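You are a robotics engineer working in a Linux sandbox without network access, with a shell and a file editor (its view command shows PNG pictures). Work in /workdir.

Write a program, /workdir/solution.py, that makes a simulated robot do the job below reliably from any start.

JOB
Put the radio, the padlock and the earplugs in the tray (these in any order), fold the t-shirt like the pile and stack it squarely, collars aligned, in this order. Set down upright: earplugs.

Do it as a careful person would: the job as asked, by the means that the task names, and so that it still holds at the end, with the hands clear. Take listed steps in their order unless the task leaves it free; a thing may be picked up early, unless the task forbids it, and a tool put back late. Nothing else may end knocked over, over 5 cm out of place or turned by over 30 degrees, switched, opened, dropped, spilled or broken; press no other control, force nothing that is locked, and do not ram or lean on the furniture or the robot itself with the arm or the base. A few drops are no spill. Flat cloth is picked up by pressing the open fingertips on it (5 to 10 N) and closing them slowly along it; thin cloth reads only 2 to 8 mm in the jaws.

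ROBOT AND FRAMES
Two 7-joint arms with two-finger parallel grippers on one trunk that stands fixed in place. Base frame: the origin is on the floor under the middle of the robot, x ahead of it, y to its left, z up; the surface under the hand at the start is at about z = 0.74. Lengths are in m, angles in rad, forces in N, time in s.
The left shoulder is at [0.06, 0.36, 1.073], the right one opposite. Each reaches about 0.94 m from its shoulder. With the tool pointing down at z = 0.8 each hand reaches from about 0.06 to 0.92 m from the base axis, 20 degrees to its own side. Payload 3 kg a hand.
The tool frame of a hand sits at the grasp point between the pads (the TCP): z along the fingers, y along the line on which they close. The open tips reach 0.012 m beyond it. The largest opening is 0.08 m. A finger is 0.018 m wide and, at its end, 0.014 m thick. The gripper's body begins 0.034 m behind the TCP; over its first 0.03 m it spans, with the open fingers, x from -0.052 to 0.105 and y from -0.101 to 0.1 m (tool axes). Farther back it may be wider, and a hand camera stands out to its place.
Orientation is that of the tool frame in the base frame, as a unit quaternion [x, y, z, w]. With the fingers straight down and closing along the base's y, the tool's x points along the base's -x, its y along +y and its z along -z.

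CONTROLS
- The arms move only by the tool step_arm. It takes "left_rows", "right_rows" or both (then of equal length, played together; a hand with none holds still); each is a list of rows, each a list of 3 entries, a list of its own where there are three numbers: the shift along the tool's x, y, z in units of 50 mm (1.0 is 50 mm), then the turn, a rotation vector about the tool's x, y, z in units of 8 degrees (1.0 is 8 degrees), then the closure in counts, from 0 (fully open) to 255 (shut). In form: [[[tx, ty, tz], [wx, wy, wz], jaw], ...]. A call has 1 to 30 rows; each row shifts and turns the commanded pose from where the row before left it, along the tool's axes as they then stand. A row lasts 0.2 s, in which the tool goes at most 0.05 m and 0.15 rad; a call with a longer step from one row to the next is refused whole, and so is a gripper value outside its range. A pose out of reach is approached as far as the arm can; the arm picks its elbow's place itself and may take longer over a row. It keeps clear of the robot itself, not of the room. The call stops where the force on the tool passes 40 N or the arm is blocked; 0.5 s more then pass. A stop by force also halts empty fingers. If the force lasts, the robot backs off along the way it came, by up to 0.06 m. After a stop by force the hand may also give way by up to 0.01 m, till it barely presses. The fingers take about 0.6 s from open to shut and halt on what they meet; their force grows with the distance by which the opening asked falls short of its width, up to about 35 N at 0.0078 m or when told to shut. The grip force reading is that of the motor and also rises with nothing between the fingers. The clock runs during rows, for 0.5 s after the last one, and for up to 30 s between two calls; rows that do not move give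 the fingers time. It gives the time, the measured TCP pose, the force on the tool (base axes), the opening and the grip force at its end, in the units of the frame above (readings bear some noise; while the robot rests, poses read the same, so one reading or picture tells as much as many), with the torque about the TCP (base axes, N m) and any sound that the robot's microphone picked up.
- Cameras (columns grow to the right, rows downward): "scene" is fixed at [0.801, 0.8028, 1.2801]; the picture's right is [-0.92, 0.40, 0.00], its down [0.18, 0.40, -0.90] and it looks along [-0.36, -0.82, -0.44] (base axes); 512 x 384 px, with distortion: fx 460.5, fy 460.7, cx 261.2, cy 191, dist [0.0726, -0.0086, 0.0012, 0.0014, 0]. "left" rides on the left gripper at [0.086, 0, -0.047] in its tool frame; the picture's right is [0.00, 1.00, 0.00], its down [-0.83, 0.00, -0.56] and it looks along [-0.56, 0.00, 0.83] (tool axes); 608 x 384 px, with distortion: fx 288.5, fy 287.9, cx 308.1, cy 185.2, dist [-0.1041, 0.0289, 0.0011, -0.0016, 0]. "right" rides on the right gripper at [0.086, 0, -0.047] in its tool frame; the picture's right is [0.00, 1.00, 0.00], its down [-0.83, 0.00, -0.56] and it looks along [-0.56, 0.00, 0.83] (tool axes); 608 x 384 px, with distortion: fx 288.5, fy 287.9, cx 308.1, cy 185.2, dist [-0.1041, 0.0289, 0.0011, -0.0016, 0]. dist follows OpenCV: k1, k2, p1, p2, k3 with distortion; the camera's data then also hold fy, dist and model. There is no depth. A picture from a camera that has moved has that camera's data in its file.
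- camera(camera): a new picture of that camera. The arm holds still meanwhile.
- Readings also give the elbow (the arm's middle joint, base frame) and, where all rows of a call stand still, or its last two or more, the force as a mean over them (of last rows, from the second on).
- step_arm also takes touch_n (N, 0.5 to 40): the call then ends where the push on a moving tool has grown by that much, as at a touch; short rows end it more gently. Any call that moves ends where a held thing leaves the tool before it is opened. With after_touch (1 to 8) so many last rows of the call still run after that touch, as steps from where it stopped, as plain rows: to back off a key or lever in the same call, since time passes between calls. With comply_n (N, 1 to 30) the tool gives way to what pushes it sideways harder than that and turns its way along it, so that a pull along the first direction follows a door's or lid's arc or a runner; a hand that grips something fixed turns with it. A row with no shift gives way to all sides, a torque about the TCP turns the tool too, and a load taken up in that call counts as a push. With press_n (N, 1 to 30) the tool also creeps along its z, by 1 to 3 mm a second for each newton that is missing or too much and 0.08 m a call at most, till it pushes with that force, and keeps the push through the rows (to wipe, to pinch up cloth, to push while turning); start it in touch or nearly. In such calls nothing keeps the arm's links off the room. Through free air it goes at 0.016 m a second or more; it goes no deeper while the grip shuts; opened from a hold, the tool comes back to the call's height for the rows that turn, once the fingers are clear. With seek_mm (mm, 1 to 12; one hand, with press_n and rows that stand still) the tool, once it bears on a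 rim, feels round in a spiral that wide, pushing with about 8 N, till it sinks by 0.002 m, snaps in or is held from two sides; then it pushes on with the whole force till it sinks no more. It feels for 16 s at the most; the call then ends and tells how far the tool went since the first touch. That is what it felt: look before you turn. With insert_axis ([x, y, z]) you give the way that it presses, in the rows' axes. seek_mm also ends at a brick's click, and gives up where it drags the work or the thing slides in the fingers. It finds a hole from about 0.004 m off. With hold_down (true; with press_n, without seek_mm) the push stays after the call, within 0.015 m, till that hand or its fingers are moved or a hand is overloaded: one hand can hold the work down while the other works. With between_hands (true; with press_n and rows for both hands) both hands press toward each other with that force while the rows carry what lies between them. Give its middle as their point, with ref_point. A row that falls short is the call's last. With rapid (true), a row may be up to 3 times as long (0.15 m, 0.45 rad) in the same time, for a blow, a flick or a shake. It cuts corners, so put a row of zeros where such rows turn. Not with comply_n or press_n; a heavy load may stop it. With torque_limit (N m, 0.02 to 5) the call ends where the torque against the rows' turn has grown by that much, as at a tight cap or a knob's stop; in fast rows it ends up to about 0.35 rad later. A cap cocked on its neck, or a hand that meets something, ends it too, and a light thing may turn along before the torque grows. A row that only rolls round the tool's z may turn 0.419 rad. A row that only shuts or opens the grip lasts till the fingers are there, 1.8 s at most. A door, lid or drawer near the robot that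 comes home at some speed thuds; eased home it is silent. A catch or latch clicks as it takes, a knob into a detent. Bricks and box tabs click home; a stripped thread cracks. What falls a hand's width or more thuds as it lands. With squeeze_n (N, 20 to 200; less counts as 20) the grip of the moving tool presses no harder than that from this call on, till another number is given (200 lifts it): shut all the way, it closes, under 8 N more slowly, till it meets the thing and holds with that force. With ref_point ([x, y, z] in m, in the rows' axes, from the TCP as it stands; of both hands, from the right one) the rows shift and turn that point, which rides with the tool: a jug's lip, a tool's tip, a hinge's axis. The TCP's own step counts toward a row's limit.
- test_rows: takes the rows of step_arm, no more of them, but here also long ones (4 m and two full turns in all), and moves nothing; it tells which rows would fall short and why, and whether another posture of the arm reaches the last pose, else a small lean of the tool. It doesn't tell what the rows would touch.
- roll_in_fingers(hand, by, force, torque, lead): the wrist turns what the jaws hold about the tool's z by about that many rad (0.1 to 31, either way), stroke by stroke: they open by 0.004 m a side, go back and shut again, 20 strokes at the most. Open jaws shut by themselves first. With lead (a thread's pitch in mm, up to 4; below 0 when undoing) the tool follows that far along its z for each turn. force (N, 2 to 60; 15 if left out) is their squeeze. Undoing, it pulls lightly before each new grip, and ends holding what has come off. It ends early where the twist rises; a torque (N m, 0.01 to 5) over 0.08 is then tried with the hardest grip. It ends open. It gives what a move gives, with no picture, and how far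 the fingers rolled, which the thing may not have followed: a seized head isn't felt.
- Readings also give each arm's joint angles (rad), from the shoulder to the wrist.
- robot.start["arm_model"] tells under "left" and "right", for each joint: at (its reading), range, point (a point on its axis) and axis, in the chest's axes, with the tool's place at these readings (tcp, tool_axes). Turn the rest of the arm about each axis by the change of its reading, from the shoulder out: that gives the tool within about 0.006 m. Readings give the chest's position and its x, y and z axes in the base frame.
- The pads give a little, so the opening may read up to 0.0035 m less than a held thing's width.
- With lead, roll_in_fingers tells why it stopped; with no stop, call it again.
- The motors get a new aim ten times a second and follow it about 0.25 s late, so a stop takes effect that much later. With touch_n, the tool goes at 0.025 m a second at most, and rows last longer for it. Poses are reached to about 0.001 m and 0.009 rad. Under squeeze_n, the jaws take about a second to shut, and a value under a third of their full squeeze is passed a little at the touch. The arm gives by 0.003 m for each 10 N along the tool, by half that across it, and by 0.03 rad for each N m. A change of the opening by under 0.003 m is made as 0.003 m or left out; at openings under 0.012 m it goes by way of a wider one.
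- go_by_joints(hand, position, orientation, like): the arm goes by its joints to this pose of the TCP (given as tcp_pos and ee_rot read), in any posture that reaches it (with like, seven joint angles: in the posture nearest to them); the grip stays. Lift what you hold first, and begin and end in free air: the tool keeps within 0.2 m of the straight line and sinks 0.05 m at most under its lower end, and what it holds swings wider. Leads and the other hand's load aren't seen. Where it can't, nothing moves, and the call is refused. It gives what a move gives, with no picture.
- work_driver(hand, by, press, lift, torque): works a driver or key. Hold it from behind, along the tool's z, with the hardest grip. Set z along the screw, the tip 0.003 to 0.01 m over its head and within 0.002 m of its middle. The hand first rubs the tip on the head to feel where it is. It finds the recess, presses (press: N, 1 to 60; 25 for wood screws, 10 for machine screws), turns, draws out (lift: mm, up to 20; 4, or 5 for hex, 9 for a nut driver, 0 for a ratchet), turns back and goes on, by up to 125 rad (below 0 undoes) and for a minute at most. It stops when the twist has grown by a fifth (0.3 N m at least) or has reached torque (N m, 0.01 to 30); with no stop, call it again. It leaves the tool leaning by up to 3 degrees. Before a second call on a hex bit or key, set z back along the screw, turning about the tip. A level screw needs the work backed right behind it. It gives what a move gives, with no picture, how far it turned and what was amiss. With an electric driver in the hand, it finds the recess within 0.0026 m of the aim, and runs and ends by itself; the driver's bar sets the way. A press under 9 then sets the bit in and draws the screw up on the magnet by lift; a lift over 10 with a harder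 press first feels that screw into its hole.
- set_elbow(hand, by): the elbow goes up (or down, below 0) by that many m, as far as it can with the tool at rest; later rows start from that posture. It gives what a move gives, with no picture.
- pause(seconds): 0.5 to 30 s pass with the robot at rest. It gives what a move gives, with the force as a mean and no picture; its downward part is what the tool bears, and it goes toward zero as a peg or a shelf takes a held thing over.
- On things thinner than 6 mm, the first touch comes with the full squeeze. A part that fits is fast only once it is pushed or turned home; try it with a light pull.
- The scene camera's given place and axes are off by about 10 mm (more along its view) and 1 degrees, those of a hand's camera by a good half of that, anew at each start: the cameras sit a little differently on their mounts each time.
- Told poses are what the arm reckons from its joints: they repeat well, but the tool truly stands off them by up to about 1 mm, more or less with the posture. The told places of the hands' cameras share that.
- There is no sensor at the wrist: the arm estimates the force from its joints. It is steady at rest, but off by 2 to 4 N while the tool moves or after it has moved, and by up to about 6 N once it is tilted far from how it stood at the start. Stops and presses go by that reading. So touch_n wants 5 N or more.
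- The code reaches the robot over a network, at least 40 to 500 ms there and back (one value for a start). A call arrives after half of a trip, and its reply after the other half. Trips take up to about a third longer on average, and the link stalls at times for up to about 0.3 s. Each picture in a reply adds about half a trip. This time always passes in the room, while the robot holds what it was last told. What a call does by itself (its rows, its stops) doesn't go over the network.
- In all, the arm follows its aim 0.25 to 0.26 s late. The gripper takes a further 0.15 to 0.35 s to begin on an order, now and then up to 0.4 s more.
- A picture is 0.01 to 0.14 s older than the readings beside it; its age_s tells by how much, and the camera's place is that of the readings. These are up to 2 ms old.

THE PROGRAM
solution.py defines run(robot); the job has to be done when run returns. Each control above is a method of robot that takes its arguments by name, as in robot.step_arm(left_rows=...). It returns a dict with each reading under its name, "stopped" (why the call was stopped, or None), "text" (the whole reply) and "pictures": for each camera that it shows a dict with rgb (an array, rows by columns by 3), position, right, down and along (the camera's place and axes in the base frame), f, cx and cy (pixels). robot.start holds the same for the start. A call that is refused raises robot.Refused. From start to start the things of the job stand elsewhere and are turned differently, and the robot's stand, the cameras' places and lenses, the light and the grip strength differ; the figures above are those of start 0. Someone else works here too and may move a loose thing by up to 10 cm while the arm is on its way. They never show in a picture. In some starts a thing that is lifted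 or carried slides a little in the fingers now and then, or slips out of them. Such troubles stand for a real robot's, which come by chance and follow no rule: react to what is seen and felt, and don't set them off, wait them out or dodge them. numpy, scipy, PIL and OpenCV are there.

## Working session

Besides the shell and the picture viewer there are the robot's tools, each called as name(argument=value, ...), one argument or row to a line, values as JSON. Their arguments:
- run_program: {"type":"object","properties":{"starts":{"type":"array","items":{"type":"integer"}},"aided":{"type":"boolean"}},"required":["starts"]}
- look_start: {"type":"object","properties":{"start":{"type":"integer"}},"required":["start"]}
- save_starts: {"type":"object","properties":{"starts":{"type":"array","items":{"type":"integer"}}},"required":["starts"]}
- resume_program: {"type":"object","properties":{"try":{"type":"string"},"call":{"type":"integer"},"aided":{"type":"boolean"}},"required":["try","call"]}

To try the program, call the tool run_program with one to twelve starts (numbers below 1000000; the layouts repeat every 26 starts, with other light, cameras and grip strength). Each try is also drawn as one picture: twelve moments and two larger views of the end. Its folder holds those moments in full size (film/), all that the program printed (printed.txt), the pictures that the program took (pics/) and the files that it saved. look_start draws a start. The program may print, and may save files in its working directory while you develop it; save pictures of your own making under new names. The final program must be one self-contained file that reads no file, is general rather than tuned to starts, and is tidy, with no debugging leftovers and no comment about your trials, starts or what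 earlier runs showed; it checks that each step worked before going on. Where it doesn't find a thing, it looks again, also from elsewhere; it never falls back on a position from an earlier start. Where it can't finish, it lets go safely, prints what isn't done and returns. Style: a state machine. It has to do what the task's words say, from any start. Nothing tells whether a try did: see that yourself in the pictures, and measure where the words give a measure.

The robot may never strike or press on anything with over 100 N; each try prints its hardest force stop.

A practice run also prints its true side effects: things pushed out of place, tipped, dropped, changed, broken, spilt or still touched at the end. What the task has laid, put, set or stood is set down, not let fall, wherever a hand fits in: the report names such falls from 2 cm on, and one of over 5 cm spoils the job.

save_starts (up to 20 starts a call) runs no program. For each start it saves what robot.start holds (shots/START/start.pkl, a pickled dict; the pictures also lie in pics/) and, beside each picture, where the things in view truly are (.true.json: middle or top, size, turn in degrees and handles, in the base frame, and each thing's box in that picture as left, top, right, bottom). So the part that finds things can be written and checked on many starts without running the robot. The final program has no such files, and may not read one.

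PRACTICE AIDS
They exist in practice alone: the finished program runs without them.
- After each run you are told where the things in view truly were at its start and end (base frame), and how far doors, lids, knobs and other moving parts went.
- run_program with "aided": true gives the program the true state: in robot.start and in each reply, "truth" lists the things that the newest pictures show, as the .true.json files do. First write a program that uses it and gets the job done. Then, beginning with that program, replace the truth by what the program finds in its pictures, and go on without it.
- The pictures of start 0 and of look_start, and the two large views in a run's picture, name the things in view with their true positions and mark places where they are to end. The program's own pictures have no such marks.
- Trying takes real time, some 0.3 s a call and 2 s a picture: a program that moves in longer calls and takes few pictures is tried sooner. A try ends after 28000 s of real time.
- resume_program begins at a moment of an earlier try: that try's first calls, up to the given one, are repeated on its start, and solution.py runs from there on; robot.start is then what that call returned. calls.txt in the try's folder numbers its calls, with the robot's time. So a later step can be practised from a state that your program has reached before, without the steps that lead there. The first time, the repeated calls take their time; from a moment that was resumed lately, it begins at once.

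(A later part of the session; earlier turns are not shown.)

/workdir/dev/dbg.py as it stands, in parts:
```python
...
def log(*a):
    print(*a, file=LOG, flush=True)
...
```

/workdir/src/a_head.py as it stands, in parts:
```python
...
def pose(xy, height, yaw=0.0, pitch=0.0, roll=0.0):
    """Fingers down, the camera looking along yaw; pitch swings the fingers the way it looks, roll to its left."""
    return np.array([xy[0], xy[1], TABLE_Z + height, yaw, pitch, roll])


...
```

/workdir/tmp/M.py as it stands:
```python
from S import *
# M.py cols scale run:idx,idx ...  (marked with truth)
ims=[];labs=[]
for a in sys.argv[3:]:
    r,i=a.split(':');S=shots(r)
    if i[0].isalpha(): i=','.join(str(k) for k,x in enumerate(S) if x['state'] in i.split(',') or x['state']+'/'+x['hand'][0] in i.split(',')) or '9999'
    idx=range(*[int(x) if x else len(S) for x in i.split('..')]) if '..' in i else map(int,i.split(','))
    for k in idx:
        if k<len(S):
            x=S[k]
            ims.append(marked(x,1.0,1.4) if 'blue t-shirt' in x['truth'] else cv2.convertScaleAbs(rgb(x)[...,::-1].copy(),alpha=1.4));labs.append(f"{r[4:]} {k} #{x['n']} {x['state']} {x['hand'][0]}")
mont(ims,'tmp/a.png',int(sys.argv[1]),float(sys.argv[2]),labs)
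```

```bash
cd /workdir && export PYTHONPATH=$PYTHONPATH:tmp && cat > tmp/lg.sh <<'E'
#!/bin/bash
# lg.sh run from-state : compact log
sed -n "/STATE $2/,\$p" runs/$1/log.txt | grep -v " look " | sed -e 's/ step / /; s/{.rapid.: True}/R/; s/the commanded pose.*//; s/  */ /g; s/\. / /g; s/\.\]/]/g' | cut -c1-${3:-190}
E
chmod +x tmp/lg.sh; tmp/lg.sh 010_start12 sides; python3 tmp/M.py 4 0.8 010_start12:sides/l,fold_sides/l,fold_sides/s,half/l,half/s,stack
```

```text
STATE sides after #86 cpu 12.3
 #87 [188.2|635] n=3 l:[0.409 0.165 0.869] g29.9 F[ 1 1 -2] r:[ 0.41 -0.161 0.869] g30.1 F[ 1 0 -1] 
 #88 [190.4|638] n=6 R l:[0.559 0.171 1.16 ] g79.7 F[ 1 3 -1] r:[ 0.561 -0.168 1.16 ] g79.9 F[ 0 1 -1] 
 SHIRT flat [[0.172, -0.171, 0.002], [0.152, 0.168, 0.004], [0.493, 0.169, 0.001], [0.503, -0.164, 0.009], [0.61, 0.029, 0.005]] open 0.9 top 0.771 None
box [0.63 0.012] [0.472 0.35 ] 0.039481045141784916 area 0.165764
STATE fold_sides after #90 cpu 12.7
 #91 [192.7|642] n=1 l:[0.559 0.171 1.161] g79.7 F[ 1 2 -3] r:[ 0.561 -0.168 1.16 ] g79.9 F[-0 2 0] 
 #92 [193.7|642] n=1 R l:[0.56 0.172 1.161] g79.7 F[-0 0 -2] r:[ 0.561 -0.168 1.16 ] g79.9 F[ 0 1 -1] 
 SHIRT before left [[0.172, -0.171, 0.002], [0.152, 0.168, 0.004], [0.493, 0.169, 0.001], [0.503, -0.164, 0.009], [0.61, 0.029, 0.005]] open 0.9 top 0.771 None
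fold left 0.39644688048556154 0.17377648458930747
fold right 0.02035251443450518 0.14876281506602307
 #95 [198.1|649] n=12 R l:[0.783 0.204 0.802] g26.3 F[0 1 0] r:[ 0.421 -0.159 0.8 ] g25.9 F[-0 -0 0] 
 #96 [199.3|651] n=2 l:[0.783 0.206 0.758] g26.3 F[-1 2 -1] r:[ 0.422 -0.158 0.76 ] g25.9 F[-1 0 1] 
 #97 [202.4|670] n=11 {'press_n': 7} l:[0.784 0.193 0.754] g4.9 F[2 2 7] r:[ 0.422 -0.146 0.755] g3.4 F[ 0 -3 7] 
 #98 [205.8|692] n=12 l:[0.789 0.05 0.759] g4.9 F[ 1 0 -0] r:[ 0.415 -0.028 0.762] g3.2 F[-0 -0 1] 
 #100 [207.7|706] n=3 l:[0.789 0.05 0.763] g29.9 F[ 2 1 -1] r:[ 0.415 -0.027 0.765] g30.2 F[-1 0 -2] 
STATE fold_sides after #100 cpu 13.1
 #101 [209.3|713] n=3 l:[0.789 0.05 0.87 ] g29.9 F[-0 0 -2] r:[ 0.415 -0.027 0.87 ] g30.2 F[ 0 0 -1] 
 #102 [212.6|715] n=11 R l:[0.56 0.172 1.161] g79.9 F[-1 2 -1] r:[ 0.56 -0.169 1.161] g79.9 F[-0 1 -0] 
 SHIRT before right [[0.149, -0.04, 0.024], [0.17, 0.18, 0.008], [0.543, 0.112, 0.016], [0.465, -0.164, 0.009], [0.612, 0.007, 0.003]] open 0.69 top 0.774 None
fold left 0.03608679048227796 0.1508870555757658
fold right 0.3645131501027882 0.17327715559254273
 #105 [217.0|721] n=12 R l:[0.422 0.168 0.801] g25.6 F[1 2 0] r:[ 0.767 -0.168 0.803] g25.9 F[-1 0 0] 
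 #106 [219.0|727] n=2 l:[0.425 0.168 0.759] g25.6 F[-0 0 -1] r:[ 0.765 -0.169 0.758] g25.9 F[ 0 0 -1] 
 #107 [222.0|743] n=11 {'press_n': 7} l:[0.426 0.156 0.754] g2.9 F[1 2 5] r:[ 0.767 -0.156 0.755] g2.5 F[ 1 -2 6] 
 #108 [225.3|764] n=12 l:[0.429 0.033 0.761] g2.9 F[ 0 0 -1] r:[ 0.759 -0.015 0.76 ] g2.5 F[-0 -0 3] 
 #110 [227.2|776] n=3 l:[0.428 0.033 0.765] g29.9 F[-0 2 -1] r:[ 0.759 -0.016 0.762] g30.4 F[-0 0 -0] 
STATE half after #110 cpu 13.5
 #111 [229.4|784] n=3 l:[0.429 0.033 0.87 ] g29.9 F[ 0 1 -1] r:[ 0.759 -0.016 0.869] g30.4 F[ 0 -0 -1] 
 #112 [232.6|786] n=11 R l:[0.561 0.172 1.16 ] g79.9 F[ 1 2 -1] r:[ 0.562 -0.168 1.161] g79.9 F[1 1 0] 
 SHIRT strip [[0.15, -0.05, 0.024], [0.177, 0.04, 0.025], [0.541, 0.105, 0.022], [0.488, -0.08, 0.022], [0.614, 0.003, 0.003]] open 0.53 top 0.778 None
box [0.631 0.006] [0.476 0.211] -0.022397431968407138 area 0.09701599999999999
 #115 [236.8|791] n=7 R l:[0.413 0.072 0.801] g30.6 F[-2 -1 -1] r:[ 0.411 -0.052 0.801] g29.9 F[-0 1 1] 
 #116 [238.0|795] n=2 l:[0.416 0.075 0.758] g30.6 F[-1 1 1] r:[ 0.413 -0.051 0.76 ] g29.7 F[-0 -0 5] 
 #117 [241.1|816] n=11 {'press_n': 7} l:[0.431 0.074 0.757] g4.1 F[-2 2 8] r:[ 0.428 -0.052 0.759] g3.4 F[-2 -0 8] 
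 #118 [246.4|850] n=24 l:[0.7 0.068 0.839] g2.9 F[ 0 0 -5] r:[ 0.696 -0.059 0.84 ] g2.9 F[ 0 -1 -2] stopped in row 23 (left hand): the arm was blocked (arm near the other
CARRY FELL SHORT
 #120 [248.3|862] n=3 l:[0.698 0.066 0.846] g29.9 F[-1 0 0] r:[ 0.695 -0.057 0.847] g29.9 F[ 1 -0 -1] 
STATE stack after #120 cpu 13.9
 #121 [249.5|867] n=1 l:[0.698 0.066 0.87 ] g29.9 F[-1 2 -1] r:[ 0.694 -0.057 0.87 ] g29.9 F[0 1 0] 
 #122 [251.7|869] n=6 R l:[0.559 0.173 1.161] g79.9 F[-1 -0 -2] r:[ 0.561 -0.167 1.16 ] g79.6 F[0 1 0] 
 SHIRT half [[0.512, -0.052, 0.03], [0.48, 0.03, 0.023], [0.463, 0.097, 0.02], [0.405, -0.085, 0.02], [0.53, -0.009, 0.004]] open 0.29 top 0.798 None
box [0.658 0.004] [0.258 0.222] -0.022638398443618972 area 0.052724
 #125 [255.5|874] go_b n= {'hand': 'right'} l:[0.559 0.172 1.16 ] g79.9 F[-0 2 -4] r:[ 0.421 -0.4 1.08 ] g79.6 F[1 1 0] 
 #126 [257.9|877] n=7 R l:[0.547 0.007 0.8 ] g47.9 F[ 1 1 -1] 
 #127 [259.1|880] n=2 l:[0.546 0.006 0.76 ] g47.9 F[ 0 0 -2] 
 #128 [262.1|901] n=11 {'press_n': 8} l:[0.57 0.005 0.756] g6.1 F[-2 2 9] 
 #129 [265.4|930] n=12 l:[0.682 0.006 1.042] g4.7 F[-0 2 -1] 
 SHIRT lifted [[0.446, -0.037, 0.076], [0.48, 0.073, 0.066], [0.393, 0.04, 0.021], [0.436, -0.067, 0.049], [0.495, -0.012, 0.072]] open 0.13 top 1.052 None
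 #131 [270.4|965] n=18 R l:[0.718 0.463 1.047] g4.3 F[ 0 1 -1] 
 SHIRT over pile [[0.485, 0.49, 0.075], [0.424, 0.379, 0.071], [0.514, 0.396, 0.021], [0.468, 0.521, 0.05], [0.439, 0.48, 0.073]] open 0.13 top 1.055 None
 #133 [275.3|1004] n=18 l:[0.495 0.459 0.808] g4.3 F[ 1 1 -1] 
 #135 [277.2|1019] n=3 l:[0.495 0.459 0.812] g44.5 F[-1 -1 -1] 
 #136 [279.6|1028] n=7 l:[0.495 0.46 0.94 ] g44.5 F[-0 -1 -2] 
 #139 [282.9|1033] go_b n= {'hand': 'left'} l:[0.595 0.472 1.07 ] g44.5 F[-1 1 -0] r:[ 0.42 -0.4 1.08] g79.6 F[ 1 0 -0] 
 SHIRT end [[0.462, 0.504, 0.056], [0.421, 0.384, 0.043], [0.506, 0.393, 0.019], [0.455, 0.528, 0.049], [0.438, 0.463, 0.043]] open 0.25 top 0.856 None
{'name': 'blue t-shirt', 'centre': [0.627, 0.455, 0.802], 'corners': [[0.492, 0.496, 0.806], [0.604, 0.352, 0.793], [0.753, 0.399, 0.77], [0.738, 0.549, 0.795]], 'top_z': 0.856, 'own_corners
```

View /workdir/tmp/a.png

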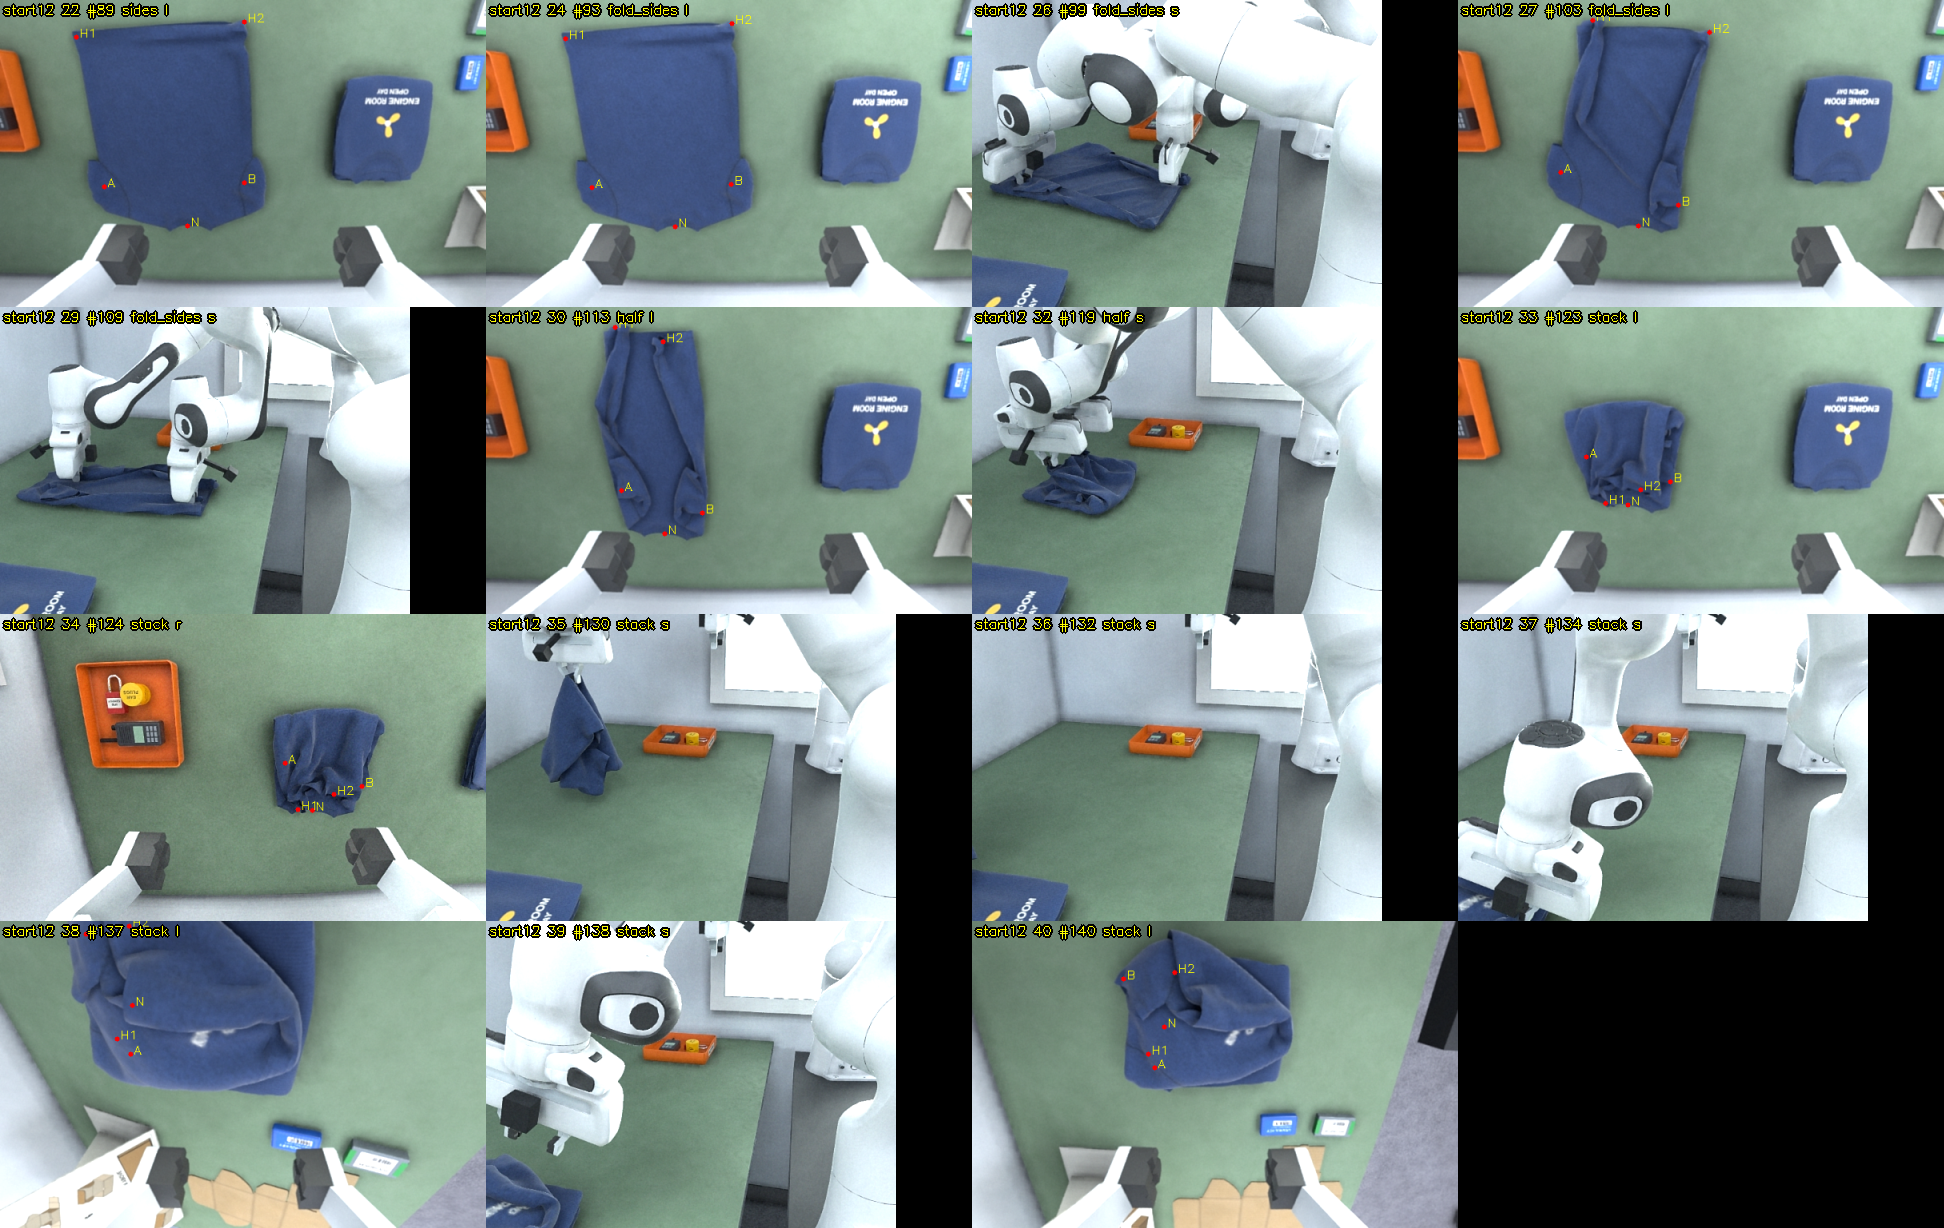

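```bash
cd /workdir && ls . src dev tmp runs | head -150 && wc -l src/*.py dev/*.py && cat dev/x4.py
```

```text
.:
__pycache__
build.sh
dev
pics
runs
shots
solution.py
src
start0
tmp

dev:
aid.py
base.py
cam.py
dbg.py
e1.py
e2.py
e3.py
x1.py
x2.py
x3.py
x4.py

runs:
003_start4
004_start0
004_start1
004_start12
004_start15
004_start17
004_start18
004_start19
004_start21
004_start25
004_start5
004_start6
004_start9
005_start12
005_start16
005_start17
005_start22
005_start25
005_start3
006_start9
007_start0
007_start1
007_start10
007_start11
007_start2
007_start3
007_start4
007_start5
007_start6
007_start7
007_start8
007_start9
008_start1
008_start12
008_start2
008_start22
008_start3
008_start9
009_start1
009_start12
009_start2
009_start22
009_start3
009_start9
010_start1
010_start12
010_start18
010_start2
010_start22
010_start9

src:
a_head.py
b_view.py
c_arm.py
d_scene.py
e_items.py
f_shirt.py
j_job.py

tmp:
L.py
M.py
S.py
a.png
b.png
cal.pkl
cal.py
col.py
fake.py
ik.py
k1.py
lg.sh
mont.py
sh.py
t.py
top.py
truth.pkl
v1.py
v2.py
v3.py
   123 src/a_head.py
   235 src/b_view.py
   259 src/c_arm.py
   239 src/d_scene.py
   120 src/e_items.py
    75 src/f_shirt.py
   277 src/j_job.py
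    80 dev/aid.py
   114 dev/base.py
    36 dev/cam.py
    81 dev/dbg.py
    28 dev/e1.py
    16 dev/e2.py
    77 dev/e3.py
    11 dev/x1.py
   174 dev/x2.py
   192 dev/x3.py
   178 dev/x4.py
  2315 total

# ---- cloth experiment
def T(s, tag=""):
    t = s.body.robot.truth.get("blue t-shirt")
    if t:
        K = np.array(t["own_corners"] + [t["neck"]])
        log("   SHIRT", tag, np.c_[s.table.deep(K), s.table.across(K), K[:, 2] - TABLE_Z].round(3).tolist(), "open", t["lies_open"], "top", t["top_z"], t.get("size"))
def scene(s):
    pic = s.body.robot.camera(camera="scene")["pictures"]["scene"]
    SHOTS.append(dict(state=s.body.robot.state, n=s.body.robot.n, hand="scene", png=cv2.imencode(".png", np.ascontiguousarray(pic["rgb"]))[1], truth=dict(s.body.robot.truth)))
    with open("shots.pkl", "ab") as f: pickle.dump(SHOTS[-1], f)
def middle(s, half):
    low, high = s.table.across(s.tray.corners).max(), s.table.across(s.pile.corners).min()
    half = min(half, (high - low) / 2)
    return float(np.clip(0.0, low + half, high - half)), half
def front(s): return max(0.0, 0.36 - s.table.edge)
def see(s, views, height=0.004):
    return Shirt(views, s.table, s.table.place(0.28, s.middle(1)[0]), [s.tray, s.pile], height)
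def overview(s, tag):
    b = s.body
    b.travel({h: [raised(b.pose(h), max(0.13, b.pose(h)[2] - TABLE_Z))] for h in HANDS})
    y = s.middle(0.3)[0]
    b.travel({h: [pose(s.table.place(s.front() + 0.2, y + SIDE[h] * 0.17), 0.42, s.table.yaw, -0.3)] for h in HANDS}, speed=0.4, spin=1.6, opening=0.08)
    sh = s.see([b.look(h) for h in HANDS])
    T(s, tag)
    return sh
def near_yaw(s, h, xy, yaw, period=2*math.pi, want=None):
    ys = s.body.arms[h].yaws(xy, yaw, period)
    want = s.body.pose(h)[3] if want is None else want
    return min(ys, key=lambda y: abs(y - want)) if ys else yaw
def pinch(s, grips, opening, press=7):
    """grips: hand -> (pose where the fingers meet, unit vector to the finger that does the moving, or zero)"""
    b = s.body
    P = {h: p + np.r_[o * opening / 2, 0, 0, 0, 0] for h, (p, o) in grips.items()}
    b.travel({h: [raised(p, 0.13), raised(p, 0.06)] for h, p in P.items()}, speed=0.35, spin=1.6, opening=opening)
    for attempt in range(2):
        b.move({h: [raised(p, 0.02)] for h, p in P.items()}, speed=0.15, opening=opening)
        rows, n = {}, 4
        for h, (p, o) in grips.items():
            sh = b.axes(h).T @ np.r_[-o * opening / 2, 0] / 0.05 / n + (0.004, 0, 0)
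            rows[h + "_rows"] = ([[[0, 0, 0], [0, 0, 0], b.jaws[h]]] * 4 + [[sh.tolist(), [0, 0, 0], b.counts(opening * (1 - (i + 1) / n))] for i in range(n)]
                                 + [[[-0.004, 0, 0], [0, 0, 0], 255]] * 3)
            b.jaws[h] = 255
        b.reply = b.robot.step_arm(**rows, press_n=press)
        P = {h: p for h, p in P.items() if not 0.0005 < b.gap(h) < 0.02}
        grips = {h: grips[h] for h in P}
        if not P: return
        b.move({h: [raised(p, 0.04)] for h, p in P.items()}, opening=opening)
    raise Trouble("no pinch")
def carry(s, paths, **k):
    if not s.body.move(paths, **k): log("CARRY FELL SHORT")
def release(s, hands, opening=0.03, rise=0.004):
    b = s.body
    b.play({h: [b.pose(h) + (0, 0, rise * i / 3, 0, 0, 0) for i in (1, 2, 3)] for h in hands}, {h: [b.counts(opening)] * 3 for h in hands})
def both(s, deep, across, half, height, pitch=0.0):
    return {h: pose(s.table.place(s.front() + deep, across + SIDE[h] * half), height, s.table.yaw - SIDE[h] * QUARTER, pitch) for h in HANDS}
def way(*ps): return {h: [p[h] for p in ps] for h in HANDS}
def stretch(s, deep, y, most, height):
    s.body.move(way(s.both(deep, y, most, height)), touch_n=5, speed=0.1)
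    span = s.table.across(s.body.pose("left")) - s.table.across(s.body.pose("right"))
    log("span", span)
    return span / 2
def read_shirt(s):
    b = s.body; u, v, Y = s.table.inward, s.table.left, s.table.yaw
    log("edge", s.table.edge, "middle", s.middle(1))
    s.park("left")
    sh = s.see([s.overlook(s.heap.centre, 0.3, ["right"])], 0.006)
    T(s, "heap")
    A, d = max(sh.tips(), key=lambda t: t[0] @ (v - 0.5 * u)); A = A + 0.02 * d
    c = s.table.place(min(s.table.deep(sh.centre), max(0.24, 0.62 - s.table.edge)), max(s.table.across(sh.centre), -0.03 if s.table.edge < 0.42 else 0.01))
    log("tip", A, d, "centre", sh.centre, c)
    s.pinch({"right": (pose(A, 0.017, angle_of(d)), 0 * d)}, 0.03)
    s.carry({"right": [pose(A, 0.06, angle_of(d)), pose(A + c - sh.centre, 0.06, angle_of(d)), pose(c - 0.2 * u + 0.03 * v, 0.07, Y), pose(c - 0.18 * u - 0.14 * v, 0.07, Y + 0.8), pose(c - 0.1 * u - 0.27 * v, 0.08, Y + QUARTER)]}, spin=1.0)
    s.heap = None
    return "second"
def second(s):
    b = s.body; u, v, Y = s.table.inward, s.table.left, s.table.yaw
    here = b.pose("right")[:2]
    b.travel({"left": [pose(here + 0.12 * u + 0.27 * v, 0.22, Y - QUARTER, -0.15)]}, speed=0.4, spin=1.5, opening=0.08)
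    B, d = max(s.see([b.look("left")], 0.006).tips(), key=lambda t: t[0] @ (u + 0.7 * v))
    T(s, "towed"); log("tip", B, d)
    s.pinch({"left": (pose(B + 0.011 * d, 0.017, s.near_yaw("left", B, angle_of(d), math.pi, Y - QUARTER)), 0 * d)}, 0.028)
    y, room = s.middle(0.29)
    s.carry(way(s.both(0.14, y, 0.17, 0.25), s.both(0.05, y, 0.225, 0.43)), spin=1.0, speed=0.3)
    half = s.stretch(0.05, y, 0.3, 0.43) - 0.008
    s.carry(way(s.both(0.05, y, half, 0.32), s.both(0.12, y, half, 0.22), s.both(0.35, y, min(half, room - 0.03), 0.05)), speed=0.25)
    s.release(HANDS)
    return "hem"
def hem(s):
    b = s.body; u, v, Y = s.table.inward, s.table.left, s.table.yaw
    box = s.overview("laid").body(u, 0.12)
    if box is None or not 0.15 < box.half[1] < 0.19: return "finish"
    log("box", box.centre, box.half * 2, box.angle)
    s.pinch({h: (pose(box.point(0.036 - box.half[0], SIDE[h] * (box.half[1] - 0.024)), 0.017, box.angle - SIDE[h] * QUARTER), -box.along) for h in HANDS}, 0.028)
    y = s.middle(0.25)[0]
    s.carry(way(s.both(0.12, y, 0.135, 0.15), s.both(0.2, y, 0.14, 0.5)), speed=0.3)
    half = s.stretch(0.2, y, 0.19, 0.5) - 0.005
    far = min(0.52, 0.925 - s.table.edge - s.front())
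    if far < 0.5:
        s.carry(way(s.both(far, y, half, 0.48), s.both(far - 0.03, y, half, 0.38), s.both(far - 0.13, y, half, 0.29)), speed=0.55, spin=2.0)
    else:
        s.carry(way(s.both(far, y, half, 0.49)), spin=1.0)
        s.carry(way(s.both(far, y, half, 0.44), s.both(far - 0.12, y, half, 0.31)), spin=1.0)
    s.carry(way(s.both(0.1, y, half, 0.05), s.both(0.05, y, half, 0.022)), spin=1.0)
    s.release(HANDS)
    return "sides"
def arc(start, end, yaw, pitch=0.0, land=0.024, count=7, lift=0.8):
    r = np.linalg.norm(end - start) / 2
    return [pose(start + (end - start) * (1 - math.cos(t)) / 2, 0.016 + lift * r * math.sin(t) + (land - 0.016) * t / math.pi, yaw, pitch) for t in np.linspace(0, math.pi, count)[1:]]
def sides(s):
    b = s.body
    sh = s.overview("flat"); box = sh.body(s.table.inward, 0.24)
    if box is None or not 0.15 < box.half[1] < 0.19 or box.half[0] < 0.21: return "finish"
    log("box", box.centre, box.half * 2, box.angle, "area", sh.area)
    s.flat = box; s.turn_ = "left"
    return "fold_sides"
def fold_sides(s):
    b = s.body; box = s.flat
    sh = s.overview("before " + s.turn_)
    loc = box.local(sh.outline) + (box.half[0], 0)
    grips, paths = {}, {}
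    for h in HANDS:
        sg = SIDE[h]; out = sg * left_of(box.along)
        if h == s.turn_:
            a, l = max(loc[loc[:, 0] > 0.27], key=lambda p: sg * p[1] + 0.3 * p[0]); l = sg * l - 0.028; a -= 0.005
            W, yaw = 0.103, box.angle - sg * (math.pi + 0.25)
        else:
            a, l = max(loc[loc[:, 0] < 0.15], key=lambda p: sg * p[1] - p[0]); l = sg * l - 0.024; a += 0.018
            W, yaw = 0.09, box.angle
        log("fold", h, a, l)
        p, q = (box.point(a - box.half[0], sg * x) for x in (l, 2 * W - l))
        grips[h], paths[h] = (pose(p, 0.017, yaw), out), arc(p, q, yaw)
    s.pinch(grips, 0.026)
    s.carry(paths, speed=0.12)
    scene(s)
    s.release(HANDS)
    if s.turn_ == "left":
        s.turn_ = "right"; return "fold_sides"
    return "half"
def half(s):
    b = s.body
    sh = s.overview("strip"); box = sh.body(s.table.inward, 0.36)
    if box is None or box.half[1] > 0.135: return "finish"
    log("box", box.centre, box.half * 2, box.angle, "area", sh.area)
    n = box.along; L = 2 * box.half[0]
    A = {h: box.point(0.036 - box.half[0], SIDE[h] * 0.062) for h in HANDS}
    yaw = {h: box.angle - SIDE[h] * QUARTER for h in HANDS}
    s.pinch({h: (pose(A[h], 0.017, yaw[h], 0.18), -n) for h in HANDS}, 0.03)
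    back = max(0.0, box.point(box.half[0], 0) @ s.table.inward - 0.77)
    s.carry({h: [pose(A[h] - 0.01 * n, 0.03, yaw[h], 0.18), pose(A[h] - back * n, 0.03, yaw[h], 0.18)] + arc(A[h] - back * n, A[h] + (L - 0.072 - back) * n, yaw[h], 0.18, 0.032, 9, 0.7) for h in HANDS}, speed=0.17)
    scene(s)
    s.release(HANDS)
    return "stack"
def stack(s):
    b = s.body
    sh = s.overview("half"); box = sh.body(s.table.inward, 0.19)
    if box is None: return "finish"
    log("box", box.centre, box.half * 2, box.angle, "area", sh.area)
    s.park("right")
    n = box.along; L = 2 * box.half[0]; y = box.angle - QUARTER
    F = box.point(-box.half[0], 0)
    s.pinch({"left": (pose(F + 0.04 * n, 0.017, y), -n)}, 0.048, press=8)
    free = L - 0.04
    s.carry({"left": [pose(F + 0.05 * n, 0.08, y), pose(F + 0.15 * n, free + 0.09, y)]}, speed=0.15)
    scene(s); T(s, "lifted")
    p = s.pile; y2 = p.angle + QUARTER
    far = p.point(0.125, 0)
    s.carry({"left": [pose(far, free + 0.09, y2)]}, speed=0.15, spin=0.9)
    scene(s); T(s, "over pile")
    s.carry({"left": [pose(far, free + 0.055, y2), pose(far - 0.05 * p.along, free + 0.0, y2), pose(far - (free + 0.005) * p.along, 0.068, y2, 0, -0.3)]}, speed=0.1)
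    scene(s)
    s.release(["left"], 0.045)
    h = b.pose("left")
    b.move({"left": [h + np.r_[-0.02 * p.along, 0.05, 0, 0, 0], raised(h, 0.2)]}, speed=0.12)
    b.look("left"); scene(s)
    s.overlook(p.centre, 0.33, ["left"]); T(s, "end"); log(b.robot.truth.get("blue t-shirt"))
    return "finish"
for f in (middle, front, see, overview, near_yaw, pinch, carry, release, both, stretch, read_shirt, second, hem, sides, fold_sides, half, stack): setattr(Job, f.__name__, f)
```

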